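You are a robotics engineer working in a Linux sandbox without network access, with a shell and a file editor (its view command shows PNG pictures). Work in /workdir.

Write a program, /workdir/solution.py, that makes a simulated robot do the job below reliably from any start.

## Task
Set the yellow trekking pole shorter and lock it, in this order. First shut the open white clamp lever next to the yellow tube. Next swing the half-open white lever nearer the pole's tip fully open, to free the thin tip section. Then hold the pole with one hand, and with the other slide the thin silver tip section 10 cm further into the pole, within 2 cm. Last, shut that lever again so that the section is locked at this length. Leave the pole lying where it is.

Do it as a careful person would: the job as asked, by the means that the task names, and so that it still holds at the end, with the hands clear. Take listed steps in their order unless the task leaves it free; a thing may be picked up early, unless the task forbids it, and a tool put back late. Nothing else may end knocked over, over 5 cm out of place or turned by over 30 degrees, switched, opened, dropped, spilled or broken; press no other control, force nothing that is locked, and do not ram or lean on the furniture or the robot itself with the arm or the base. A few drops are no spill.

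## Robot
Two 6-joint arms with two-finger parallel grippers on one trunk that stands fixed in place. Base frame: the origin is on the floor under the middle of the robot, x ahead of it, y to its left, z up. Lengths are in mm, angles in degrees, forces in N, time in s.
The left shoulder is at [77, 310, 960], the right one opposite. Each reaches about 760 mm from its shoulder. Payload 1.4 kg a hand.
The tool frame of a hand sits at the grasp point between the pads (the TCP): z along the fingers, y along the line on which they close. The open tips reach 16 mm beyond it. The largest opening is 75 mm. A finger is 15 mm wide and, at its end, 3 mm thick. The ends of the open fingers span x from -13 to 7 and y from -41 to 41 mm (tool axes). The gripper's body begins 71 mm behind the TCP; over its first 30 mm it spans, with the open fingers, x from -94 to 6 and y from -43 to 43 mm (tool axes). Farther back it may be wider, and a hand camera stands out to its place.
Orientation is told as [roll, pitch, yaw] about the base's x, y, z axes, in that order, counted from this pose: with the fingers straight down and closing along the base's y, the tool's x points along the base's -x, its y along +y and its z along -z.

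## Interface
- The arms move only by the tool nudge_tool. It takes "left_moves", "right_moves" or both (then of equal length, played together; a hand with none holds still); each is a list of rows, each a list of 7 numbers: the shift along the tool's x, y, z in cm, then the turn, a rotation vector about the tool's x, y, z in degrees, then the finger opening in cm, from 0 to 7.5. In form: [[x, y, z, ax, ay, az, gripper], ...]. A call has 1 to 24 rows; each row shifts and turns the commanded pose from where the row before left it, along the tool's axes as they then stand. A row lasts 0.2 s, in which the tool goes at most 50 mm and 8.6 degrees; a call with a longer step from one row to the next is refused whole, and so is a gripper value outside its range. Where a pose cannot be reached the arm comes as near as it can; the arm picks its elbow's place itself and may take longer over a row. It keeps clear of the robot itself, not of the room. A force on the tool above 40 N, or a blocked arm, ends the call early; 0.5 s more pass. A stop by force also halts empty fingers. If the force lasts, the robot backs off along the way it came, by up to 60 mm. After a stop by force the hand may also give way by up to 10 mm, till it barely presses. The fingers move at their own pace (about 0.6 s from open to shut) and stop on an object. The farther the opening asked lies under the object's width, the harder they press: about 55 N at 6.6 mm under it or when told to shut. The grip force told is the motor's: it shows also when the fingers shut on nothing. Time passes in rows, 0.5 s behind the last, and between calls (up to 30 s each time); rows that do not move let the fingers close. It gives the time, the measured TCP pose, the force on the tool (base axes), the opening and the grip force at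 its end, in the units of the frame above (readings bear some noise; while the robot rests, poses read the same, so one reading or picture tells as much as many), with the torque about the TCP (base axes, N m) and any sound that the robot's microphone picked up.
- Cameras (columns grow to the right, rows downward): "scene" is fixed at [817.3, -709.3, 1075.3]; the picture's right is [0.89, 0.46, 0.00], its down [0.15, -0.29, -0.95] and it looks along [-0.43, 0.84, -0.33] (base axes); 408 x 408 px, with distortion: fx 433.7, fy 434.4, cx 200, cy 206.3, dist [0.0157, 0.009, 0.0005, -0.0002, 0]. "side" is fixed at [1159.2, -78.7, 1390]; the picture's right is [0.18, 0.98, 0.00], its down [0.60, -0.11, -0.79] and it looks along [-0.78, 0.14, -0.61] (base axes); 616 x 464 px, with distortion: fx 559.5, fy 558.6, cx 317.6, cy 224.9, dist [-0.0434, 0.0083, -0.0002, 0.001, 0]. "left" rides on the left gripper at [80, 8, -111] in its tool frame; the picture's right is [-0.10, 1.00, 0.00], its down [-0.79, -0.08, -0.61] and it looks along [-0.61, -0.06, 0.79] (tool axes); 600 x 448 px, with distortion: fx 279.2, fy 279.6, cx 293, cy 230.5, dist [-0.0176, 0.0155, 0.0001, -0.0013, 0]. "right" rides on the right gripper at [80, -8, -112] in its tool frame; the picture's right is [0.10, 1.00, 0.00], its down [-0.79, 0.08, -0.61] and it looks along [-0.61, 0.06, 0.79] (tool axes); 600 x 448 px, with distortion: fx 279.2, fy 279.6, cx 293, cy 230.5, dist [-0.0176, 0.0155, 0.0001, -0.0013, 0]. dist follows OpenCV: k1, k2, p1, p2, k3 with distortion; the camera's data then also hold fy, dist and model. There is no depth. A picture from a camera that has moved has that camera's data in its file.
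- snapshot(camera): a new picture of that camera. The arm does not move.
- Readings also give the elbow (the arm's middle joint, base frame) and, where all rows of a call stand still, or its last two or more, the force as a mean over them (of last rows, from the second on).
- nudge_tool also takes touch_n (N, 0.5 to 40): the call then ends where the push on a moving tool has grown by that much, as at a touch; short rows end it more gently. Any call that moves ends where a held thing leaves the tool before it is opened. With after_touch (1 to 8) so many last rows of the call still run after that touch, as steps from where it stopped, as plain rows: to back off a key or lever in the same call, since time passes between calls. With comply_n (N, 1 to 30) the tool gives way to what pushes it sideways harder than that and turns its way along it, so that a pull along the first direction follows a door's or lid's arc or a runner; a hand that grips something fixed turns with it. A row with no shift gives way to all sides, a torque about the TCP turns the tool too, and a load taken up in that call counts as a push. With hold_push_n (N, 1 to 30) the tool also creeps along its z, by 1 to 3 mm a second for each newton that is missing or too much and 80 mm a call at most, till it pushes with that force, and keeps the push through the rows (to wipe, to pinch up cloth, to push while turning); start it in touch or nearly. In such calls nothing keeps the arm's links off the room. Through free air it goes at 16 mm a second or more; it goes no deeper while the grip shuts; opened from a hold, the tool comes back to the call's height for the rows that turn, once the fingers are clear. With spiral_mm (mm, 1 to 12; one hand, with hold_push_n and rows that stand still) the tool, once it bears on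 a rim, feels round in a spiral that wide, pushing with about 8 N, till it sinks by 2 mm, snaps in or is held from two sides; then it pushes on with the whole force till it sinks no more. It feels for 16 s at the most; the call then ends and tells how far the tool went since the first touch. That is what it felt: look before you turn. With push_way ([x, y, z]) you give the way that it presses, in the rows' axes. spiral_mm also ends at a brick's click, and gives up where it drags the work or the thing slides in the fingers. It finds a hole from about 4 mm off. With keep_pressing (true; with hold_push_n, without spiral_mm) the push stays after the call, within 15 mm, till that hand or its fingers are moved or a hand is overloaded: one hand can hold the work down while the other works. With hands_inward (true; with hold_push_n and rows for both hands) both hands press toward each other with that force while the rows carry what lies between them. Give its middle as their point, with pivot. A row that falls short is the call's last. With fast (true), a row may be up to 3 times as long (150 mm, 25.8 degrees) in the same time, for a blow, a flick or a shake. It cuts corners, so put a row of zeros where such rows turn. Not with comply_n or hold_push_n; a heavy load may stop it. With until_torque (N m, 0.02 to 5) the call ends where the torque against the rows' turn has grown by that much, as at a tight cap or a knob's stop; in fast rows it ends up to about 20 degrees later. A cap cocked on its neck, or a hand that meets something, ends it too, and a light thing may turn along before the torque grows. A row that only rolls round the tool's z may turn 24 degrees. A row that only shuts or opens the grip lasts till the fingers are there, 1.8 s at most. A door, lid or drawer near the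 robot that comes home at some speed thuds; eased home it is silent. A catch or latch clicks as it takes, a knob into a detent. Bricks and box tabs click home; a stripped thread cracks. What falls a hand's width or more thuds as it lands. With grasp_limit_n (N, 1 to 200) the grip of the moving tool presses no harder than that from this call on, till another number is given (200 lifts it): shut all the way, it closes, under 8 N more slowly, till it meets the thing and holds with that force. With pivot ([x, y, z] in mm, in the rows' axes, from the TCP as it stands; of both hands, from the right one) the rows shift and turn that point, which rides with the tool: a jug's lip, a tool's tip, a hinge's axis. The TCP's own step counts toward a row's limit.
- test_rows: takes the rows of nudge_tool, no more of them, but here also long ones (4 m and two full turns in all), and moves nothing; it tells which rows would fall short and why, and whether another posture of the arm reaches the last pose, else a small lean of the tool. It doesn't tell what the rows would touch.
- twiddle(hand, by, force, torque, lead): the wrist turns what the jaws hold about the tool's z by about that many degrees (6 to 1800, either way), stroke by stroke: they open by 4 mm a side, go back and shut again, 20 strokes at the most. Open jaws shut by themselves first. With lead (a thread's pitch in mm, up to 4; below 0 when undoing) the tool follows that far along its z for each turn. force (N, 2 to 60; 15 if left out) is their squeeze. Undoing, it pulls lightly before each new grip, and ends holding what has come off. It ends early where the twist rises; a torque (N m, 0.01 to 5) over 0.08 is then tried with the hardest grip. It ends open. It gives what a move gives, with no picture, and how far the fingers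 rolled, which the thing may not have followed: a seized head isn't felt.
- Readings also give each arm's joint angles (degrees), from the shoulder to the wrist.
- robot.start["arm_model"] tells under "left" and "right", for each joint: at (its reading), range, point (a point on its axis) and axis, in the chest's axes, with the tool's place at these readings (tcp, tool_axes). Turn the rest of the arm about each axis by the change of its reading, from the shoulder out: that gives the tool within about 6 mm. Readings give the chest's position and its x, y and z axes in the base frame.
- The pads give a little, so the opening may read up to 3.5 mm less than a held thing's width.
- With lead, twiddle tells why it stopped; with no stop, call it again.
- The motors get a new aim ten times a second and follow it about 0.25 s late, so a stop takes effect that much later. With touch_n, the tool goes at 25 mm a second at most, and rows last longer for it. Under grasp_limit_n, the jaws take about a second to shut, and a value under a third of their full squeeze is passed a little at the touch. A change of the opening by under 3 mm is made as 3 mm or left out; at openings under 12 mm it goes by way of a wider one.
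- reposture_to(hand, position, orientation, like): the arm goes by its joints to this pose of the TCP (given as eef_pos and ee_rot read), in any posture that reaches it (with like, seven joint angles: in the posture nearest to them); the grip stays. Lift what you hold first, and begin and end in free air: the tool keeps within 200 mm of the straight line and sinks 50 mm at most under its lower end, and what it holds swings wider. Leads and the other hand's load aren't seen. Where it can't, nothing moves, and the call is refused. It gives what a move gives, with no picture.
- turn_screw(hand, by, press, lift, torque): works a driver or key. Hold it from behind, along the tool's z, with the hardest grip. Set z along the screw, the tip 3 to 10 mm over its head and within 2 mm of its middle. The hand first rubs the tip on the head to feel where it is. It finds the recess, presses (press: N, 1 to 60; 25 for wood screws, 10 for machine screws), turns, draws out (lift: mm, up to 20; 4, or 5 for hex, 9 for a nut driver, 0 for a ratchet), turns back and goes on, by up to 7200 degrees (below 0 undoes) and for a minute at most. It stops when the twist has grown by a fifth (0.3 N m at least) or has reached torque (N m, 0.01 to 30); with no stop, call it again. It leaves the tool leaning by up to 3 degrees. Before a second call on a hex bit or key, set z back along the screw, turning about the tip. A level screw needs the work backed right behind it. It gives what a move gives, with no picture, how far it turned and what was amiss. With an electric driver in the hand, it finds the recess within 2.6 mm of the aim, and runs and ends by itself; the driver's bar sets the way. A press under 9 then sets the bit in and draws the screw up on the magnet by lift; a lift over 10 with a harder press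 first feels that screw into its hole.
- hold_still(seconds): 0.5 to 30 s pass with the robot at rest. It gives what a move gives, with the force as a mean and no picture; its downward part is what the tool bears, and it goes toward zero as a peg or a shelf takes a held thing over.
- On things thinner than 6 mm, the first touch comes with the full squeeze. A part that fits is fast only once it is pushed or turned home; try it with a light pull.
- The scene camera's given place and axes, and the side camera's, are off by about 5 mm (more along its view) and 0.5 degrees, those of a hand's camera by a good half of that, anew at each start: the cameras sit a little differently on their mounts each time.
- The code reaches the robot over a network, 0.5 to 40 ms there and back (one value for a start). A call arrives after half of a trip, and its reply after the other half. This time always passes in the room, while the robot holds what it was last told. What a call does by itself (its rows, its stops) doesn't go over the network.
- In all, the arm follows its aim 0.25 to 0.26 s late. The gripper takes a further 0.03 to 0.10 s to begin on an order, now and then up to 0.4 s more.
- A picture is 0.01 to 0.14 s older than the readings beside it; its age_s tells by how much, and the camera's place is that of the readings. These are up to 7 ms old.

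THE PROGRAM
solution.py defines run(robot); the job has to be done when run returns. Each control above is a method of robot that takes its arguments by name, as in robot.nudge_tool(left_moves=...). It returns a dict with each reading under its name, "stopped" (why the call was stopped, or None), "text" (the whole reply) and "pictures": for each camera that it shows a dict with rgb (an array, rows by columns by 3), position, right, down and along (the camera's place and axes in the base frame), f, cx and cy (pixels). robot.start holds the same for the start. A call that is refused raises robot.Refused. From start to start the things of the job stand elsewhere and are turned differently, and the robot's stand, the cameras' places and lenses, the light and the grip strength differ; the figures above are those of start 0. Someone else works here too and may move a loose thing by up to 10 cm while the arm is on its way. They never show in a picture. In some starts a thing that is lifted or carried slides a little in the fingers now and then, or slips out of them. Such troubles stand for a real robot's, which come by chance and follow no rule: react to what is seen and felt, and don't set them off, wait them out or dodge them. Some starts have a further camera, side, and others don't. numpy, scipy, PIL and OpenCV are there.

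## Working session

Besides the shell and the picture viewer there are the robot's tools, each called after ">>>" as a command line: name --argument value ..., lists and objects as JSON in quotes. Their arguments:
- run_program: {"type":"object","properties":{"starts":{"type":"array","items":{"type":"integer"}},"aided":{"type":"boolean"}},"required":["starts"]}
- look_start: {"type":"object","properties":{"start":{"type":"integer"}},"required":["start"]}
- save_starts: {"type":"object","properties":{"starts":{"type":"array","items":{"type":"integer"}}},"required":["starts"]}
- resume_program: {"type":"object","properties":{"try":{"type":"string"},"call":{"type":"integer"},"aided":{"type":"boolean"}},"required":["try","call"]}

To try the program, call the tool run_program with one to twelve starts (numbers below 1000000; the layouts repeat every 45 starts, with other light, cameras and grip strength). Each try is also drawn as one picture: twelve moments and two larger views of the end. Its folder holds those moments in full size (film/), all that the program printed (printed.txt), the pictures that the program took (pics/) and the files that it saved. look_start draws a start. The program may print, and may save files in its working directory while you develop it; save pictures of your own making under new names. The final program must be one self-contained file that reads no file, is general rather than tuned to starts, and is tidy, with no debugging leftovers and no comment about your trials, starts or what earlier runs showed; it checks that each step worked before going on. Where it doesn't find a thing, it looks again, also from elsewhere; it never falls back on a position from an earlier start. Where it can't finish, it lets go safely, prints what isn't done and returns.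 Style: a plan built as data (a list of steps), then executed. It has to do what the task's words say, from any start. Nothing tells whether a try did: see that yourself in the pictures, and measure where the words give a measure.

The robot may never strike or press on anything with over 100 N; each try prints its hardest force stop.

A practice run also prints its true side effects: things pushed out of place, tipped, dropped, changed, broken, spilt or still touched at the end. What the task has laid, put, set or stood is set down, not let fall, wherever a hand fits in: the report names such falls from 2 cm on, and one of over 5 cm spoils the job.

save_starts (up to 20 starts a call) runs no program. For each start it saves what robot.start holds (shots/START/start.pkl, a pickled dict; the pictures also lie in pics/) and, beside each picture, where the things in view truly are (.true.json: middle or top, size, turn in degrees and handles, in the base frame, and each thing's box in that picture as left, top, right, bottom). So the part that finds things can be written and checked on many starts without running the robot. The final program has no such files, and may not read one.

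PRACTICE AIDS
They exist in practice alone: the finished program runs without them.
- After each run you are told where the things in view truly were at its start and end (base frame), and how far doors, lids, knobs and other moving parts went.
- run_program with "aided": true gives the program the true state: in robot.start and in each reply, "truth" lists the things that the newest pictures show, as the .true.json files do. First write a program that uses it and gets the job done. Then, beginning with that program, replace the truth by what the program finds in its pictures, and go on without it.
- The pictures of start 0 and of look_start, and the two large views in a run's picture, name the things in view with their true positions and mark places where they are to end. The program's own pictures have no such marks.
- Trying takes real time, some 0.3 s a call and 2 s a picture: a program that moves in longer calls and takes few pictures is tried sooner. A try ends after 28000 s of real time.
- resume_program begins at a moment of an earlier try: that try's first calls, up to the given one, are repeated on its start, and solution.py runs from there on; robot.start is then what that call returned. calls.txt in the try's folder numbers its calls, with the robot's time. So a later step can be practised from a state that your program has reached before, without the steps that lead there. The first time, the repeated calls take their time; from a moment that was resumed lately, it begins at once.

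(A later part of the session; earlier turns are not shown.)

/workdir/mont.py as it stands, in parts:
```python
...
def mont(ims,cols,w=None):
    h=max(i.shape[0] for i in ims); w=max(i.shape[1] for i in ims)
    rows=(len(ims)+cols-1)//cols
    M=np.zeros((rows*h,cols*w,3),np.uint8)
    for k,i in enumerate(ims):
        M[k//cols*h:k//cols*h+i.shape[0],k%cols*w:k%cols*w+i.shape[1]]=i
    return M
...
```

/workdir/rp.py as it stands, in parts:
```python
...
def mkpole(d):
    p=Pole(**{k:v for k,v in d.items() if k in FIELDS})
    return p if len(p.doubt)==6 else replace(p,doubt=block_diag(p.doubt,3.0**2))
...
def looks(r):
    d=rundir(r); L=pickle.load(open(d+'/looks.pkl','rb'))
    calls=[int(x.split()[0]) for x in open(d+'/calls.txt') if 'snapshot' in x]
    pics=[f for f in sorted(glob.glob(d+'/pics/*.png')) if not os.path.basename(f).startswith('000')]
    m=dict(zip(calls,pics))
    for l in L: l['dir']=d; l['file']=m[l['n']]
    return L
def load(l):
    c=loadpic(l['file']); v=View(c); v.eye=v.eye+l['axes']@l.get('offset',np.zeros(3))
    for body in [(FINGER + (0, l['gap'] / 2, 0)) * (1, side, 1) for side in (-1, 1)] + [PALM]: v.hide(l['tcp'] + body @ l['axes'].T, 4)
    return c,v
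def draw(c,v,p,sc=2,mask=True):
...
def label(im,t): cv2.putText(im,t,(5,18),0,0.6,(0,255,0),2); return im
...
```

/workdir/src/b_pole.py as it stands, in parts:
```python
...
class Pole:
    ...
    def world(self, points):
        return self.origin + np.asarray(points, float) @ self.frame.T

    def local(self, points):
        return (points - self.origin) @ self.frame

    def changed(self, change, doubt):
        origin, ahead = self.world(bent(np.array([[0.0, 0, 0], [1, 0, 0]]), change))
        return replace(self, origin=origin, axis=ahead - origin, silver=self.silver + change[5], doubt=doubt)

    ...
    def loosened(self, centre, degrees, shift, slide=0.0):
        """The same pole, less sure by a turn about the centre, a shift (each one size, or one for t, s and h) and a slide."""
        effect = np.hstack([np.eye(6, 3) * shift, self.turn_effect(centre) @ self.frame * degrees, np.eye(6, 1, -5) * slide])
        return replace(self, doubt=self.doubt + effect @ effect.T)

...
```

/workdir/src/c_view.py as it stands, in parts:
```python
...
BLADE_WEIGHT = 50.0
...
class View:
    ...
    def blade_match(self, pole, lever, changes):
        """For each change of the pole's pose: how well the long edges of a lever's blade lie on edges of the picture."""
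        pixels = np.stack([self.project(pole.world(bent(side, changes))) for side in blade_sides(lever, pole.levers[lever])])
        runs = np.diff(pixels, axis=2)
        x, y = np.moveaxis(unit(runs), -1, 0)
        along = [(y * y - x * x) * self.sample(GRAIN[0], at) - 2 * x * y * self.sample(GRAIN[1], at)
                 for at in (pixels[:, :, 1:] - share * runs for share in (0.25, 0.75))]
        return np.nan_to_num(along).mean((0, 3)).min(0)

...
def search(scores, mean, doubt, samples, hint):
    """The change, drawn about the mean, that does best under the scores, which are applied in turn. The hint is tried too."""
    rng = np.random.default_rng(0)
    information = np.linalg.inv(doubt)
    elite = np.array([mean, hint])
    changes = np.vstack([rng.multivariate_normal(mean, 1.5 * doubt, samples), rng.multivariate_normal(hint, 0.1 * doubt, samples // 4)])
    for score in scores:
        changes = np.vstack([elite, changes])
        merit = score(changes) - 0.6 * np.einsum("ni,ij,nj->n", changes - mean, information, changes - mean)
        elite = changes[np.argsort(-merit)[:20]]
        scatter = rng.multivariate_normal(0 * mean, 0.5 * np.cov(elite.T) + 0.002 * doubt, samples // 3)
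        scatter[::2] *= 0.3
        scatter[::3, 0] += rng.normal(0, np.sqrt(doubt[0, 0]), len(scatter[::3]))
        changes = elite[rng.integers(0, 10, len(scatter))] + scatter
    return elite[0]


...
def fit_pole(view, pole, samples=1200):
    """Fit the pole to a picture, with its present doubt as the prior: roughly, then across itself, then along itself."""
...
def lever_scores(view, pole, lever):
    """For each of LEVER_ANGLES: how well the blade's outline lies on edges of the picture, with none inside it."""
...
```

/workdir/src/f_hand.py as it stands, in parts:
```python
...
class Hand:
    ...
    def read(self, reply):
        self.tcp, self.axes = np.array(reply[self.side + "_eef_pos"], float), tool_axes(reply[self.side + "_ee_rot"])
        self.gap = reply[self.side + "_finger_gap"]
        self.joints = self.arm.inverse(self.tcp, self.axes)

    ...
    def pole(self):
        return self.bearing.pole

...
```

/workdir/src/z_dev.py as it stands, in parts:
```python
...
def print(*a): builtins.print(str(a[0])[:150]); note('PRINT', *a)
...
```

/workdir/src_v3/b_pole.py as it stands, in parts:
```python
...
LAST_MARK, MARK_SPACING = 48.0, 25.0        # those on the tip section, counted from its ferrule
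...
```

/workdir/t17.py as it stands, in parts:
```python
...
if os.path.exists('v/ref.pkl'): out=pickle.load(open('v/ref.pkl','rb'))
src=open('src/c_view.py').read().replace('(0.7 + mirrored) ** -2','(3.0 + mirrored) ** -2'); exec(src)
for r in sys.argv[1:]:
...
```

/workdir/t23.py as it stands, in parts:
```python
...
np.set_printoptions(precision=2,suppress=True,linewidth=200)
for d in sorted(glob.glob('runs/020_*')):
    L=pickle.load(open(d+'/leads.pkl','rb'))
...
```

```bash
cd /workdir && cat src/g_job.py src/z_dev.py rp.py
```

```text
# ---------------------------------------------------------------- the job

ATTEMPTS = 4
HOLD_DOWN = 18.0                            # N with which the pole is held on the table
LONGEST_GIVE = 85.0                         # an arm that rests farther than this from its command counts as blocked
SHUTTING_FORCES = (22.0, 19.0)              # N on the upper and the lower lever
PRESSED_RADIUS = 22.5                       # how far from its pivot a lever is pressed
LOOKOUTS = [(250, 240, 1020), (370, 330, 1010), (300, 150, 990), (240, 420, 980)]      # the left hand's; the right mirrors it


def depth(z):
    """The point of the tool that lies this far beyond the TCP."""
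    return np.array([0.0, 0.0, z])


def lowest_tip(axes):
    """The point of the nearly shut fingertips that touches a level surface."""
    corners = np.array(list(itertools.product((-2, 6), (-POKING / 2 - 2, POKING / 2 + 2), [TIP])))
    weights = np.exp(-(corners - FINGERTIP) @ axes[2] / 2)
    return weights @ corners / weights.sum()


class Job:
    """The steps of the job. Each checks its own result and raises Failure if it is wrong."""

    def __init__(self, robot):
        self.robot = robot
        self.hands = []
        self.hands += [Hand(robot, side, self.hands) for side in ("left", "right")]
        self.holder = self.worker = self.stance = self.wanted_silver = None
        self.holding = False
        self.failed_stances = []
        self.lookouts = itertools.cycle(LOOKOUTS)

    def believe(self, **setting):
        self.worker.bearing.pole = replace(self.worker.pole, **setting)

    def believe_silver(self, length, doubt):
        self.believe(silver=length)
        self.worker.bearing.loosen(self.worker.tcp, 0.0, 0.0, 0.0, doubt)

    def travel(self, aims):
        play(self.robot, self.hands, {hand: hand.path_through([aim], BRISK) for hand, aim in aims.items()})
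        for hand in aims:
            hand.learn_lead()

    def stand_back(self):
        """Take both hands up to new places from which to look."""
        lookout = np.array(next(self.lookouts), float)
        self.travel({hand: hand.arm.inverse(lookout * (1, side, 1), tool_axes((0, 0, 0))) for hand, side in zip(self.hands, (1, -1))})
        for hand in self.hands:
            hand.forget_command()

    def survey(self):
        cameras = [name for name in ("scene", "side") if name in self.robot.start["pictures"]]
        views = [(View(self.robot.snapshot(camera=name)["pictures"][name]), 0.5, 6.0) for name in cameras]
        setting = dict(silver=self.worker.pole.silver, levers=self.worker.pole.levers) if self.worker else {}
        pole = locate_pole(views + [(hand.view(), 3.0, 13.0) for hand in self.hands], setting)
        if pole is None:
            raise Failure("no camera shows the yellow pole")
        return pole

    def feel_down(self, hand, place, axes, opening, touching, reach):
        """Come down over the place, looking on the way, until the fingers, opened for touching, rest on something.

        That should be when the TCP is the reach away from the place. Gives how much sooner it was.
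        """
        hand.look(4)
        hand.go(place, axes, depth(60))
        hand.look(4)
        hand.set_fingers(opening)
        hand.go(place, axes, depth(reach + 24), within=3)
        hand.look(2)
        hand.set_fingers(touching)
        hand.go(place, axes, depth(reach + 20), within=2.5)
        travelled = hand.feel(place, axes[:, 2], axes, depth(reach + 20), 5.0, 34.0)
        if travelled is None:
            raise Failure(f"the {hand.side} hand felt nothing under it")
        note("   TOUCH", r1(20 - travelled), r1(axes[:, 2]), r1(axes[:, 0]))
        return 20 - travelled

    def grip(self, hand, place, axes, height, width):
        hand.go(place, axes, depth(height + 13), within=3)
        hand.move(place, axes, depth(height), CAREFUL)
        note("   GRIP", r1(hand.place(depth(height)) - place), r1(axes[:, 2]))
        hand.set_fingers(0)
        note("   GRIPPED", r1(hand.place(depth(height)) - place), hand.gap)
        if not width - 3.5 < hand.gap < width + 2.5:
            raise Failure(f"the {hand.side} hand did not get hold of the tube")

    def release(self, hand):
        """Stop pushing, let go of any tube and rise clear."""
        if hand.bearing is None or hand.place(TCP)[2] > HOVER:
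            return
        place, axes = hand.place(TCP), hand.stance_axes
        hand.move(place, axes, TCP, GENTLE)
        if hand.opening == 0:
            hand.set_fingers(hand.gap + 24)
            hand.move(place, axes, depth(30))
        hand.go(hand.place(TCP) * (1, 1, 0) + (HOVER + 15) * UP, axes, TCP, within=12)
        hand.set_fingers(WIDE)

    def hold_pole(self):
        pole = self.survey()
        self.worker, self.holder = worker, holder = self.hands if pole.axis[1] > 0 else self.hands[::-1]
        for hand in self.hands:
            hand.bearing, hand.last_look, hand.opening = Bearing(pole), None, WIDE
        hold, first = choose_hold(holder.arm, worker.arm, holder.bearing)
        place, opening = np.array([hold.t, 0, 0]), YELLOW_WIDTH + 24
        self.travel({holder: holder.joints_for(place + (GRIP_HEIGHT + HOVER) * UP, hold.axes, TCP),
                     worker: worker.joints_for((first.t, -10, 45 + HOVER), first.axes, FINGERTIP)})
        low_finger = opening / 2 * abs(hold.axes[2, 1])
        table = low_finger + self.feel_down(holder, place, hold.axes, opening, opening, low_finger)
        self.grip(holder, place, hold.axes, table + max(2.0, GRIP_HEIGHT - low_finger), YELLOW_WIDTH)
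        holder.press(holder.place(TCP), holder.stance_axes, TCP, -UP, np.linspace(0, min(HOLD_DOWN, LONGEST_GIVE / holder.give()), 12))
        worker.bearing.pole = replace(worker.pole, bare_from=hold.t + 60)
        self.holding = True

    def choose(self, action):
        worker = self.worker
        stances = rate_stances(worker.arm, worker.bearing, action)
        self.stance = best_beside(stances, self.holder.arm.balls(self.holder.joints), worker.stance_axes, self.failed_stances)[0]

    def views_of(self, sights, aslant, shift):
        """Yields pictures of the sights, each from another place, and the pole in them."""
        worker, axes = self.worker, self.stance.axes
        for place in viewpoints(worker.arm, worker.bearing, axes, self.holder.arm.balls(self.holder.joints), sights, aslant):
            worker.go(place, axes, FINGERTIP, BRISK, 10)
            worker.set_fingers(WIDE)
            yield worker.look(shift)

    def lever_views(self, lever, shift):
        t = LEVER_PLACES[lever]
        sights = [(t + dt, s, h, 1.0) for dt in (-10, 10) for s, h in ((-30, 42), (-20, 12), (0, 30), (16, 10))]
        return self.views_of(sights + [(t + dt, 0, 0, 0.25) for dt in range(-90, 91, 15)], 2.0, shift)

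    def stand_over(self, action):
        """Take up a stance over a lever, and choose it anew once the lever has been seen from there."""
        self.release(self.worker)
        self.choose(action)
        self.worker.opening = WIDE
        self.worker.go((self.stance.t, -10, 25 + HOVER), self.stance.axes, FINGERTIP, BRISK, 12)
        self.worker.look()
        self.choose(action)

    def believe_lever(self, lever, angle):
        self.believe(levers=tuple(angle if k == lever else other for k, other in enumerate(self.worker.pole.levers)))

    def lever_stands_at(self, lever, wanted):
        self.believe_lever(lever, wanted)
        for view, pole in itertools.islice(self.lever_views(lever, 3), 2):
            angle, _, quality = measure_lever(view, pole, lever)
        return abs(angle - wanted) <= 15

    def sweep_over(self, lever):
        """Draw the fingertips across an open lever, which lays it over until it begins to clamp."""
        worker, t = self.worker, LEVER_PLACES[lever]
        self.stand_over(SWEEPING[lever])
        measure_lever(*next(self.lever_views(lever, 1)), lever)
        axes, tip = self.stance.axes, lowest_tip(self.stance.axes)
        worker.set_fingers(POKING)
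        worker.go((t, -50, 56), axes, tip)
        worker.go((t, -50, 30), axes, tip, within=3)
        worker.move((t, 3, 29), axes, tip, 2 * CAREFUL)
        note("   SWEPT", r1(worker.place(tip) - (t, 0, 0)), peek())
        worker.move(worker.place(tip) * (1, 1, 0) + (0, -3, 50), axes, tip)
        self.believe_lever(lever, 40.0)

    def tip_on_blade(self, lever, tip):
        dt, s, h = self.worker.place(tip) - (LEVER_PLACES[lever], 0, 0)
        note("   PRESS", r1([dt, s, h]), peek())
        if abs(dt) > 11 or not -10 < s < 15 or h < 7:
            raise Failure("the fingertips slid off the lever")
        return s, h

    def press_down(self, lever, start, above, light_forces):
        """Feel for the lever's blade from this place above it, follow it down with light forces and press it home."""
        worker, t, force = self.worker, LEVER_PLACES[lever], SHUTTING_FORCES[lever]
        axes, tip = self.stance.axes, lowest_tip(self.stance.axes)
        way = np.array([0.25 * axes[0, 2], 0.25 * min(axes[1, 2], 0) - 0.1, -1])
        worker.set_fingers(POKING)
        worker.go((t, start, 52), axes, tip)
        worker.go((t, start, above), axes, tip, within=2.5)
        if worker.feel(np.array([t, start, above]), -UP, axes, tip, 3.0, above - 12) is None:
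            raise Failure("the fingertips did not meet the lever")
        for forces in [*light_forces, [*np.linspace(8, force, 6), force, force, 14, 8, 4, 3, 3]]:
            s, h = self.tip_on_blade(lever, tip)
            on_blade = PIVOT[0] + np.sqrt(max(PRESSED_RADIUS ** 2 - (h - PIVOT[1]) ** 2, 0))
            worker.press((t, np.clip(min(on_blade, 3.0), s - 3, s + 3), h), axes, tip, way, forces)
        self.tip_on_blade(lever, tip)
        pressed = worker.place(tip)
        worker.move(pressed + 3 * UP, axes, tip)
        worker.move(pressed * (1, 1, 0) + 52 * UP, axes, tip)

    def shut_lever(self, lever):
        self.sweep_over(lever)
        self.stand_over(PRESSING[lever])
        measure_lever(*next(self.lever_views(lever, 1)), lever)
        self.press_down(lever, -1, 42, [[1, 2], [3, 4], [5, 6]])
        self.lever_stands_at(lever, 0.0)
        self.press_down(lever, 2, 32, [[2, 4, 6]])
        if not self.lever_stands_at(lever, 0.0):
            note("   NOT SHUT")

    def open_lever(self, lever):
        worker, t = self.worker, LEVER_PLACES[lever]
        self.stand_over(OPENING)
        measure_lever(*next(self.lever_views(lever, 1)), lever)
        axes = self.stance.axes
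        worker.set_fingers(POKING)
        worker.go((t, 25, 60), axes, FINGERTIP)
        worker.go((t, 25, 25), axes, FINGERTIP, within=3)
        for s, h in ((4, 25), (-10, 30), (-22, 31)):
            worker.move((t, s, h), axes, FINGERTIP, CAREFUL)
        note("   OPEN", r1(worker.place(FINGERTIP) - (t, 0, 0)), r1(axes[:, 0]), peek())
        worker.press((t, worker.place(FINGERTIP)[1], 30), axes, FINGERTIP, (0, -1, 0.1), [1, 2, 3, 4, 5, 5])
        note("   OPEN", r1(worker.place(FINGERTIP) - (t, 0, 0)), peek())
        worker.move((t, -4, 36), axes, FINGERTIP)
        worker.move((t, 0, 60), axes, FINGERTIP)
        if not self.lever_stands_at(lever, LEVER_OPEN):
            note("   NOT OPEN")

    def gauge(self):
        """The length of the bare tip tube: as seen once if that is what was expected, else as seen twice."""
        expected = [self.worker.pole.silver]
        end = MOUTH + expected[0]
        sights = [(t, 0, 0, 1.0) for t in (115, 130, 145, 160, 175, end - 25, end - 10, end, end + 10, end + 25)]
        for view, pole in itertools.islice(self.views_of(sights + [(end + t, 0, 0, 0.4) for t in (60, 80, 95)], 0.0, 4), 5):
            silver, margin = measure_silver(view, pole)
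            note("   SILVER", silver, r1(10 * margin), tr())
            if margin > 0.25:
                agreeing = [length for length in expected if abs(length - silver) < 9]
                if agreeing:
                    self.believe_silver(np.mean([silver, agreeing[-1]]), 3.0)
                    return self.worker.pole.silver
                expected.append(silver)
        raise Failure("the length of the tip section cannot be seen")

    def push_tip(self, distance):
        """Grip the tip section and slide it in by the distance, or until it meets resistance."""
        worker, holder, axes, silver = self.worker, self.holder, self.stance.axes, self.worker.pole.silver
        place = np.array([min(self.stance.t + distance, MOUTH + silver - 20), 0, 0])
        opening = TIP_WIDTH + 24
        worker.go(place + (GRIP_HEIGHT + HOVER) * UP, axes, TCP, BRISK)
        sooner = self.feel_down(worker, place, axes, opening, POKING, TIP + 6)
        if sooner < -12:
            raise Failure("the fingers did not meet the tip section")
        place -= sooner * axes[:, 2]
        worker.go(place, axes, depth(TIP + 18), within=6)
        worker.set_fingers(opening)
        self.grip(worker, place, axes, 8.5 + 4 * abs(axes[2, 1]), TIP_WIDTH)
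        aim, done = worker.place(TCP), [0.0, 0.0]
        start, held = aim[0], holder.place(TCP)[0]
        for _ in range(16):
            step = np.clip(distance - done[-1], -15, 15)
            aim[0] -= step
            worker.move(aim, axes, TCP, 1.6 * CAREFUL)
            dragged = held - holder.place(TCP)[0]
            done.append(start - worker.place(TCP)[0] - dragged)
            self.believe_silver(silver - done[-1], 2.5)
            stalled = abs(done[-3]) > 8 and abs(done[-1] - done[-3]) < 0.5 * abs(step)
            if abs(distance - done[-1]) < 4 or stalled or abs(dragged) > 14 or abs(aim[0] - worker.place(TCP)[0]) > 60:
                break
        note("   SLID", r1(done[-3:]), "drag", r1(dragged), peek())
        self.release(worker)

    def slide_in(self, distance):
        self.choose(SLIDING)
        silver = self.gauge()
        if self.wanted_silver is None:
            self.wanted_silver = silver - distance
        for _ in range(3):
            if abs(silver - self.wanted_silver) > 9:
                self.push_tip(silver - self.wanted_silver)
                silver = self.gauge()
        if abs(silver - self.wanted_silver) > 15:
            raise Failure(f"the tip section is {silver - self.wanted_silver:.0f} mm from its place")

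    def let_go(self):
        self.holding = False
        self.release(self.worker)
        self.release(self.holder)

    def recover(self):
        """Let go and stand back, so that the next attempt begins afresh and in another stance."""
        if self.stance is not None:
            self.failed_stances.append(self.stance.axes)
        for action in (self.let_go, self.let_go, self.stand_back):
            try:
                action()
            except (Failure, self.robot.Refused) as trouble:
                print(f"Trouble in withdrawing: {trouble}")

    def carry_out(self, step):
        """Try the step until it works. Gives whether it did."""
        self.stance, self.failed_stances = None, []
        for _ in range(ATTEMPTS):
            try:
                if step.needs_hold and not self.holding:
                    self.hold_pole()
                step.action(self, *step.arguments)
                return True
            except (Failure, self.robot.Refused) as trouble:
                print(f"Could not {step.name}: {trouble}")
                self.recover()
        return False


@dataclass
class Step:
    name: str
    action: object
    arguments: tuple = ()
    needs_hold: bool = True


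PLAN = [
    Step("take hold of the pole", Job.hold_pole, needs_hold=False),
    Step("shut the upper lever", Job.shut_lever, (UPPER,)),
    Step("open the lower lever", Job.open_lever, (LOWER,)),
    Step("slide the tip section in", Job.slide_in, (SLIDE,)),
    Step("shut the lower lever", Job.shut_lever, (LOWER,)),
    Step("let go of the pole", Job.let_go, needs_hold=False),
]


def run(robot):
    job = Job(robot)
    for done, step in enumerate(PLAN):
        if not job.carry_out(step):
            print("Not done: " + "; ".join(step.name for step in PLAN[done:]))
            return
    print("The pole is set shorter and locked.")


# ---- development logging
import pickle, sys, traceback, time, builtins
LOG = []; LINES = []; TRUTH = {}; LAST = {}
def note(*a): LINES.append(' '.join(str(x) for x in a))
def print(*a): builtins.print(str(a[0])[:150]); note('PRINT', *a)
class Spy:
    def __init__(s, r): s.r = r; s.start = r.start; s.Refused = r.Refused; s.n = 0; s.last = r.start; s.see(r.start); LAST['spy'] = s
    def see(s, rep):
        for t in rep.get('truth') or []:
            for k in ['upper lever', 'lower lever', 'lower section', 'middle section']:
                if k in t['name'] and 'eight' in t['name']: TRUTH[k] = t
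    def __getattr__(s, name):
        def call(**kw):
            rep = getattr(s.r, name)(**kw); s.n += 1; s.see(rep)
            if 'left_eef_pos' in rep: s.last = rep
            if rep['stopped'] or 'reach' in rep['text']: note('  !!', s.n, rep['text'][:200].replace('\n', ' '))
            for w in ('click', 'thud', 'sound', 'crack'):
                if w in rep['text']: note('  SOUND', s.n, rep['text'][max(0, rep['text'].index(w) - 30):][:80].replace('\n', ' ')); break
            return rep
        return call
def tr(): return '[' + ' '.join(f"{TRUTH[k]['now']:.0f}" for k in ['upper lever', 'lower lever', 'lower section', 'middle section'] if k in TRUTH) + ']'
PEEK = False
def peek():
    if not PEEK or not TRUTH: return ''
    LAST['spy'].snapshot(camera='scene'); return tr()
def r1(x): return ' '.join(f'{v:.1f}' for v in np.ravel(x))
_move, _look, _fit, _meas, _fing, _sil = Hand.move, Hand.look, fit_pole, measure_lever, Hand.set_fingers, measure_silver
def move(s, place, axes, point, pace=GENTLE):
    _move(s, place, axes, point, pace)
    other = [h for h in s.hands if h is not s][0]
    note(f'  {s.robot.n} {s.side[0]} to', r1(place), '| at', r1(s.place(point)), '| F', r1(np.array(s.robot.last[s.side + '_force']) @ s.pole.frame), '| o', r1(other.place(TCP) if other.bearing else 0), '| dq', r1(s.command - s.joints))
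def fing(s, o):
    n = s.robot.n; _fing(s, o)
    if s.robot.n > n: note(f'  {s.robot.n} {s.side[0]} fingers {o:.0f} ->', s.gap)
def fit_pole(view, pole, samples=1200):
    f = _fit(view, pole, samples); LAST['fits'] = LAST.get('fits', [])[-1:] + [(f, pole)]; return f
def look(s, *a, **k):
    r = None
    try:
        r = _look(s, *a, **k); return r
    finally:
        loose = r is not None and LAST['fits'][1][0].pole is r[1]; f, prior = LAST['fits'][int(loose)]
        LOG.append(dict(n=s.robot.n, side=s.side, tcp=s.tcp, axes=s.axes, gap=s.gap, offset=s.camera_offset, prior=vars(prior).copy(), fit=vars(f.pole).copy(), truth=dict(TRUTH), step=LAST.get('step'), ok=r is not None))
        note(f'{s.robot.n} {s.side[0]} LOOK m={f.match:.0f} sh={f.share:.2f} ch', r1(f.change), 'sd', r1(np.sqrt(np.diag(prior.doubt))), 'skew', r1(s.bearing.skew @ s.pole.frame), tr(), 'FAIL' if r is None else 'LOOSE' if loose else '')
def measure_lever(view, pole, lever):
    r = _meas(view, pole, lever); LOG[-1]['lever'] = lever; note('   LEVER', lever, *[f'{x:.2f}' for x in r], tr(), 'view', r1(unit(pole.local(view.eye) - (LEVER_PLACES[lever], 0, 20)))); return r
def measure_silver(view, pole):
    LOG[-1]['silver'] = True; return _sil(view, pole)
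Hand.move, Hand.look, Hand.set_fingers = move, look, fing
LEADS = []; _drive, _learn = Hand.path_through, Hand.learn_lead
def pt(s, aims, pace):
    before = dict(side=s.side, n=s.robot.n, joints=s.joints, command=s.command, lead=s.lead, heading=s.heading, aims=aims, pace=pace)
    r = _drive(s, aims, pace); LEADS.append(dict(before, path=r, heading2=s.heading, lead2=s.lead)); return r
def ll(s):
    [l for l in LEADS if l['side'] == s.side][-1].update(free=True, after=s.joints); _learn(s)
Hand.path_through, Hand.learn_lead = pt, ll
_choose = Job.choose
def choose(job, action):
    _choose(job, action); note('   STANCE', job.stance.t, 'c', r1(job.stance.cost), 'x', r1(job.stance.axes[:, 0]), 'z', r1(job.stance.axes[:, 2]))
Job.choose = choose
def _wrap(name, fn):
    def g(job, *a):
        LAST['step'] = name; note('==', name, job.robot.n); return fn(job, *a)
    return g
PLAN = [replace(p, action=_wrap(p.name, p.action)) for p in PLAN]
_run = run
def run(robot):
    try: _run(Spy(robot))
    except Exception: note(traceback.format_exc()); builtins.print(traceback.format_exc()[-160:])
    open('log.txt', 'w').write('\n'.join(LINES)); pickle.dump(LOG, open('looks.pkl', 'wb')); pickle.dump(LEADS, open('leads.pkl', 'wb'))
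import sys,time,warnings
from dv import *
for f in ('a_base','b_pole','c_view','d_arm'): exec(open(f'/workdir/src/{f}.py').read())
FIELDS=set(Pole.__dataclass_fields__)
def mkpole(d):
    p=Pole(**{k:v for k,v in d.items() if k in FIELDS})
    return p if len(p.doubt)==6 else replace(p,doubt=block_diag(p.doubt,3.0**2))
def rundir(r): return f'/workdir/runs/{r}' if not os.path.isdir(r) else r
def looks(r):
    d=rundir(r); L=pickle.load(open(d+'/looks.pkl','rb'))
    calls=[int(x.split()[0]) for x in open(d+'/calls.txt') if 'snapshot' in x]
    pics=[f for f in sorted(glob.glob(d+'/pics/*.png')) if not os.path.basename(f).startswith('000')]
    m=dict(zip(calls,pics))
    for l in L: l['dir']=d; l['file']=m[l['n']]
    return L
def load(l):
    c=loadpic(l['file']); v=View(c); v.eye=v.eye+l['axes']@l.get('offset',np.zeros(3))
    for body in [(FINGER + (0, l['gap'] / 2, 0)) * (1, side, 1) for side in (-1, 1)] + [PALM]: v.hide(l['tcp'] + body @ l['axes'].T, 4)
    return c,v
def draw(c,v,p,sc=2,mask=True):
    im=cv2.resize(c['rgb'][:,:,::-1],None,fx=sc,fy=sc,interpolation=cv2.INTER_CUBIC)
    if mask: cv2.drawContours(im,[(k*sc).astype(np.int32) for k in cv2.findContours(1-v.clear,cv2.RETR_LIST,cv2.CHAIN_APPROX_SIMPLE)[0]],-1,(255,0,0),1)
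    e=p.edges(v.eye,5.0)
    for q in v.project(p.world(e.points)): cv2.circle(im,tuple(np.round(q*sc+(sc-1)/2).astype(int)),1,(0,0,255),-1)
    for t,a in zip(LEVER_PLACES,p.levers):
        for side in (-1,1):
            q=v.project(p.world(np.column_stack([t+side*BLADE[:,3],blade_points(a)])))
            cv2.polylines(im,[np.round(q*sc+(sc-1)/2).astype(np.int32)],False,(0,200,0),1)
    return im
def label(im,t): cv2.putText(im,t,(5,18),0,0.6,(0,255,0),2); return im
if __name__=='__main__':
    ims=[]
    for a in sys.argv[1:]:
        r,ns=a.split(':')
        for l in looks(r):
            if str(l['n']) in ns.split(','):
                c,v=load(l); ims.append(label(draw(c,v,mkpole(l['fit']),1.5)[:510,100:800].copy(),f"{r} {l['n']}"))
    cv2.imwrite('/workdir/v/m1.png',mont(ims,min(3,len(ims))))
```

```bash
cd /workdir && cat t26.py t24.py t18.py; cat dv.py | head -40; ls runs | tail -40
```

```text
from t24 import *
L=[l for l in lever_looks('019_*')+lever_looks('020_*') if not(l['run']=='020_62' and 100<l['n']<125)]
D=[(l,load(l)[1],mkpole(l['fit'])) for l in L]; A=LEVER_ANGLES; true=np.array([l['true'] for l in L])
if sys.argv[1]=='a':
    t0=time.time(); S=np.array([lever_scores(v,p,l['lever']) for l,v,p in D]); est=A[S.argmax(1)]; err=est-true
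    print(f'|err|>10: {(np.abs(err)>10).sum()}',np.round(np.percentile(S.max(1),(0,2,10,50)),2),(time.time()-t0)/len(L))
    for lo,hi in ((-1,3),(3,35),(35,55),(55,70),(100,111)):
        k=(true>lo)&(true<=hi); print(lo,hi,dict(zip(*[x.tolist() for x in np.unique(est[k],return_counts=True)])), np.round(np.mean(err[k]),1))
    W=[lever_scores(v,p.changed(np.array([sg*25,0,0,0,0,0.]),p.doubt),l['lever']).max() for l,v,p in D[::4] for sg in(-1,1)]
    print('aliased',np.round(np.percentile(W,(50,90,98,100)),2))
else:
    R=[]
    for l,v,p in D:
        p=replace(p,levers=tuple(l['true'] if k==l['lever'] else a for k,a in enumerate(p.levers)))
        sh=np.arange(-50,50,0.5); m=v.blade_match(p,l['lever'],np.outer(sh,np.eye(6)[0]))
        R.append((m[np.abs(sh)<=3].max(),m[np.abs(sh)>=12].max()))
    R=np.array(R); print('true',np.round(np.percentile(R[:,0],(2,10,25,50)),2),'false',np.round(np.percentile(R[:,1],(50,75,90,98)),2),'diff',np.round(np.percentile(R[:,0]-R[:,1],(2,5,10,25,50)),2))
from rp import *
def lever_looks(pattern):
    out=[]
    for d in sorted(glob.glob('runs/'+pattern)):
        for l in looks(d):
            if 'lever' in l and l['ok']:
                l['true']=max(0,l['truth'][('upper lever','lower lever')[l['lever']]]['now']); l['run']=d[5:].replace('start',''); out.append(l)
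    return out
def crop(l,c,v,p,angle,size=170,text=''):
    t=LEVER_PLACES[l['lever']]; mid=p.world([t,-8,20]); q=v.project(mid); sc=size/(80*v.focal[0]/((mid-v.eye)@v.axes[2]))
    M=np.array([[sc,0,size/2-sc*q[0]],[0,sc,size/2-sc*q[1]]])
    im=cv2.warpAffine(c['rgb'][:,:,::-1],M,(size,size),flags=cv2.INTER_CUBIC)
    if angle is not None:
      for side in (-1,1):
        w=v.project(p.world(np.column_stack([t+side*BLADE[:,3],blade_points(angle)])))
        for k in w@M[:,:2].T+M[:,2]: cv2.circle(im,tuple(np.round(k).astype(int)),1,(0,0,255),-1)
    cv2.putText(im,text,(2,11),0,0.38,(0,255,0),1); return im
if __name__=='__main__':
    L=lever_looks('019_*')+lever_looks('020_*'); print(len(L))
    rng=np.random.default_rng(0); ims=[]
    for lo,hi in ((-1,3),(3,50),(50,70),(100,111)):
        S=[l for l in L if lo<l['true']<=hi]; print(lo,hi,len(S))
        for k in sorted(rng.permutation(len(S))[:(20 if hi==3 else 10 if hi<100 else 20)]):
            l=S[k]; c,v=load(l); ims.append(crop(l,c,v,mkpole(l['fit']),l['true'],text=f"{l['run']}:{l['n']} {l['true']:.0f}"))
    cv2.imwrite('v/m1.png',mont(ims,10))
# replay the bearing filter over a run's looks with the present code
from rp import *
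import sys, types
exec(open('src/f_hand.py').read())
def note(*a): pass
VERB='-v' in sys.argv
allinn=[]
for r in [a for a in sys.argv[1:] if a[0]!='-']:
    H={}; prev={}
    for l in looks(r):
        if not l['ok']: continue
        c,v=load(l); pr=mkpole(l['prior']); ext=l['truth']['lower section']['now']
        fresh=np.sqrt(pr.doubt[0,0])>14.5 and np.sqrt(pr.doubt[3,3])>3.2 and abs(pr.roll)<1e-6
        if fresh or l['side'] not in H:
            h=types.SimpleNamespace(side=l['side'],last_look=None); h.bearing=Bearing(replace(pr,doubt=np.diag([50,50,50,.3,.1,16.]),roll=0.,silver=pr.silver-1)); H[l['side']]=h; h.ext=ext
        h=H[l['side']]; h.tcp,h.axes=l['tcp'],l['axes']; h.view=lambda v=v: v
        h.bearing.pole=replace(h.bearing.pole,levers=pr.levers,bare_from=pr.bare_from)
        if abs(ext-h.ext)>5: h.bearing.pole=replace(h.bearing.pole,silver=pr.silver); h.bearing.loosen(h.tcp,0,0,0,6); h.ext=ext
        exp=h.bearing.expected(h.tcp)[0]; t0=time.time()
        try: _,p=Hand.look(h,3 if l.get('lever') is not None else 2)
        except Failure as e: print(r,l['n'],'FAIL'); continue
        T=147 if 'lower' in l['step'] else 300 if 'slide' in l['step'] else 0
        if np.isinf(pr.bare_from): T=-220
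        o=mkpole(l['fit']); e=p.edges(v.eye,5.); e=e.where(e.rings&(e.sharpness>0)); sc=v.ring_score(p,e,np.zeros(6))(np.zeros((1,6)))[0]
        inn=exp.local(p.world([T,0,0]))-(T,0,0)
        allinn.append((*inn,sc,fresh))
        if VERB: print(r[4:],l['n'],l['step'][:14],'sc%.0f'%sc,'inn',inn.round(1),'vs run',(o.local(p.world([T,0,0]))-(T,0,0)).round(1),'sil %.1f'%(p.silver-ext),'skew',(h.bearing.skew@p.frame).round(1),'%.1fs'%(time.time()-t0))
A=np.array(allinn); A=A[A[:,4]==0]; print('n',len(A),'median |inn|',np.median(np.abs(A[:,:3]),0).round(2),'rms',np.sqrt((A[:,:3]**2).mean(0)).round(2),'score',A[:,3].mean().round(2))
import json,glob,os,pickle,cv2,numpy as np
from mont import mont
Z=np.array([0,0,1.])
def unit(v): v=np.asarray(v,float); return v/np.linalg.norm(v)
def loadpic(f):
    c=json.load(open(f[:-4]+'.json')); c={k:(np.array(v) if isinstance(v,list) else v) for k,v in c.items()}
    c['rgb']=cv2.imread(f)[:,:,::-1].copy(); return c
def start(s): return pickle.load(open(f'shots/{s}/start.pkl','rb'))
def truth(s):
    th={}
    for f in glob.glob(f'shots/{s}/pics/*.true.json'):
        for t in json.load(open(f))['things']:
            n=t['name']
            for k in ['upper lever','lower lever','trekking pole','lower section','middle section']:
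                if k in n: th[k]=t
    U=np.array(th['upper lever']['pivot']);L=np.array(th['lower lever']['pivot']);T=np.array(th['lower section']['handles'][0])
    a=unit(L-U)
    for i in range(5):
        sd=unit(np.cross(Z,a)); up=np.cross(a,sd)
        o=U+17.3*sd-12*up; a=unit(T-o)
    o=(o+L+17.3*sd-12*up-147*a)/2
    return o,a
def proj(c,P):
    P=np.asarray(P,float); d=P-c['position']; z=d@c['along']; z=np.where(z>1,z,np.nan)
    x=d@c['right']/z; y=d@c['down']/z; k=c.get('dist',np.zeros(5)); r=x*x+y*y
    g=1+k[0]*r+k[1]*r*r+k[4]*r**3
    return np.stack([c['f']*(x*g+2*k[2]*x*y+k[3]*(r+2*x*x))+c['cx'],c.get('fy',c['f'])*(y*g+k[2]*(r+2*y*y)+2*k[3]*x*y)+c['cy']],-1)
def strip(c,o,a,t0,t1,w=40,res=2):
    t=np.arange(t0,t1,1/res); u=np.arange(-w,w,1/res)
    n=unit(np.cross(a,c['position']-o)); n=-n
    P=o+t[None,:,None]*a+u[:,None,None]*n
    uv=np.nan_to_num(proj(c,P),nan=-10).astype(np.float32)
    return cv2.remap(c['rgb'],uv[...,0],uv[...,1],cv2.INTER_CUBIC)[:,:,::-1].copy()
def ruler(im,t0,res,step=50):
    for t in range(int(np.ceil(t0/step))*step,int(t0+im.shape[1]/res),step):
        x=int((t-t0)*res); cv2.line(im,(x,0),(x,12),(255,0,0),1); cv2.putText(im,str(t),(x+2,12),0,0.4,(255,0,0),1)
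    return im
002_start1
005_start0
006_start10
007_start10
008_start10
009_start10
010_start1
010_start3
011_start4
012_start10
013_start1
013_start26
013_start3
013_start4
014_start19
015_start19
016_start1
016_start10
017_start1
018_start1
018_start10
018_start27
019_start27
019_start47
019_start61
019_start63
019_start69
019_start89
020_start46
020_start48
020_start62
020_start69
020_start70
020_start71
```

```bash
cd /workdir && export OMP_NUM_THREADS=1 && python - <<'E'
import re
p='src/c_view.py'; s=open(p).read()
s=s.replace("""        scatter[::3, 0] += rng.normal(0, np.sqrt(doubt[0, 0]), len(scatter[::3]))
""","""        scatter[::3, 0] += rng.normal(0, np.sqrt(doubt[0, 0]), len(scatter[::3]))
        scatter[2::6, 0] += rng.choice((-MARK_SPACING, MARK_SPACING), len(scatter[2::6]))
""")
open(p,'w').write(s)
E
cat > t27.py <<'E'
from rp import *
import sys
W=float(sys.argv[1]); BLADE_WEIGHT=W
L=[]
for d in sorted(glob.glob('runs/019_*')+glob.glob('runs/020_*')):
    for l in looks(d):
        l['run']=d[5:].replace('start','')
        if l['ok'] and not np.isinf(l['prior']['bare_from']) and not(l['run']=='020_62' and 100<l['n']<170): L.append(l)
rng=np.random.default_rng(1); bad=0;n=0; t0=time.time(); E=[]
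for l in L[::2]:
    c,v=load(l); ref=mkpole(l['fit']); T=147 if 'lower' in l['step'] else 250 if 'slide' in l['step'] else 0
    ch=np.array([rng.choice([-1,1])*rng.uniform(12,28),*rng.normal(0,3,2),*rng.normal(0,.7,2),0])
    pr=replace(ref.changed(ch,np.diag([0,0,0,0,0,3.**2])),).loosened(l['tcp'],2.0,(12,8,8))
    f=fit_pole(v,pr); e=ref.local(f.pole.world([T,0,0]))-(T,0,0); E.append(e); n+=1
    if abs(e[0])>6: bad+=1; print(l['run'],l['n'],l['step'][:16],e.round(1),ch[0].round(),round(f.match), ref.levers,[l['truth'][k]['now'] for k in('upper lever','lower lever')])
print('W',W,'bad',bad,'of',n,'median',np.median(np.abs(E),0).round(2),(time.time()-t0)/n)
E
(python t27.py 0 > /tmp/a.txt 2>&1 &) ; python t27.py 50 > /tmp/b.txt 2>&1; sleep 5; cat /tmp/a.txt /tmp/b.txt
```

```text
<string>:26: RuntimeWarning: invalid value encountered in divide
019_61 121 slide the tip se [ 7.2 -0.4  5.2] 24.0 31 (0.0, 110.0) [-0.0, 110.0]
019_89 160 slide the tip se [-7.6 -1.7 -2.9] 16.0 55 (0.0, 110.0) [-0.0, 110.0]
W 0.0 bad 2 of 152 median [0.47 0.24 0.68] 0.623294461714594
<string>:26: RuntimeWarning: invalid value encountered in divide
019_61 121 slide the tip se [ 7.2 -0.4  5.2] 24.0 31 (0.0, 110.0) [-0.0, 110.0]
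019_89 160 slide the tip se [-7.6 -1.7 -2.9] 16.0 55 (0.0, 110.0) [-0.0, 110.0]
W 50.0 bad 2 of 152 median [0.47 0.24 0.68] 0.6302182580295362
```

```bash
cd /workdir && export OMP_NUM_THREADS=1 && sed -i 's/x, y = np.moveaxis(unit(runs), -1, 0)/x, y = np.moveaxis(unit(runs + 1e-9), -1, 0)/' src/c_view.py && sed -i 's/W=float(sys.argv\[1\]); BLADE_WEIGHT=W/import rp; W=float(sys.argv[1]); rp.BLADE_WEIGHT=W/' t27.py && cat > t28.py <<'E'
from rp import *
import rp
for l in looks('020_start62'):
    if l['n'] in (100,103,106,119,122,161,164,167) or 95<l['n']<130:
        c,v=load(l); pr=mkpole(l['prior']); out=[]
        for W in (0,50):
            rp.BLADE_WEIGHT=W
            for p in (pr,pr.loosened(l['tcp'],4.,20.)):
                f=fit_pole(v,p); out.append(f"{mkpole(l['fit']).local(f.pole.world([147,0,0]))[0]-147:.0f}/m{f.match:.0f}/L{lever_scores(v,f.pole,1).max():.2f}")
        print(l['n'],l['step'][:14],pr.levers,np.sqrt(pr.doubt[0,0]).round(1),out)
E
(python t27.py 0 > /tmp/a.txt 2>&1 &) ; python t28.py; sleep 60; cat /tmp/a.txt
```

```text
97 shut the upper (0.0, 55.0) 5.7 ['-0/m62/L0.52', '3/m64/L0.50', '-0/m62/L0.52', '4/m64/L0.50']
99 shut the upper (0.0, 55.0) 5.6 ['0/m38/L0.11', '11/m47/L0.11', '-0/m38/L0.11', '4/m34/L0.12']
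103 open the lower (0.0, 55.0) 15.9 ['22/m28/L0.51', '0/m37/L0.08', '22/m28/L0.51', '24/m27/L0.47']
106 open the lower (0.0, 55.0) 11.4 ['24/m23/L0.46', '25/m23/L0.45', '24/m23/L0.46', '25/m23/L0.45']
120 open the lower (0.0, 110.0) 3.9 ['0/m24/L0.25', '25/m20/L0.47', '0/m24/L0.25', '25/m20/L0.47']
122 open the lower (0.0, 110.0) 6.7 ['-0/m19/L0.03', '26/m11/L0.45', '26/m10/L0.46', '26/m11/L0.45']
125 slide the tip  (0.0, 110.0) 18.1 ['-0/m48/L0.55', '0/m48/L0.55', '-0/m48/L0.55', '0/m48/L0.55']
127 slide the tip  (0.0, 110.0) 8.7 ['-0/m30/L0.00', '-0/m30/L0.00', '-0/m30/L0.00', '-0/m30/L0.00']
129 slide the tip  (0.0, 110.0) 5.8 ['0/m34/L0.00', '-0/m34/L0.00', '0/m34/L0.00', '-0/m34/L0.00']
164 slide the tip  (0.0, 110.0) 22.6 ['16/m25/L0.50', '-1/m36/L-0.04', '16/m25/L0.50', '-1/m36/L-0.04']
019_61 121 slide the tip se [ 7.2 -0.4  5.2] 24.0 31 (0.0, 110.0) [-0.0, 110.0]
W 0.0 bad 1 of 152 median [0.46 0.23 0.68] 0.6215374548184244
```

```bash
cd /workdir && export OMP_NUM_THREADS=1 && cat > t29.py <<'E'
from rp import *
ims=[]
for l in looks('020_start62'):
    if l['n'] in (103,164):
        c,v=load(l); pr=mkpole(l['prior'])
        for p in (pr,pr.loosened(l['tcp'],4.,20.)):
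            f=fit_pole(v,p); ims.append(label(draw(c,v,f.pole,1.4)[:520].copy(),f"{l['n']} m{f.match:.0f} sh{f.share:.2f}"))
cv2.imwrite('v/m1.png',mont(ims,2))
E
python t29.py
```

```text
(no output)
```

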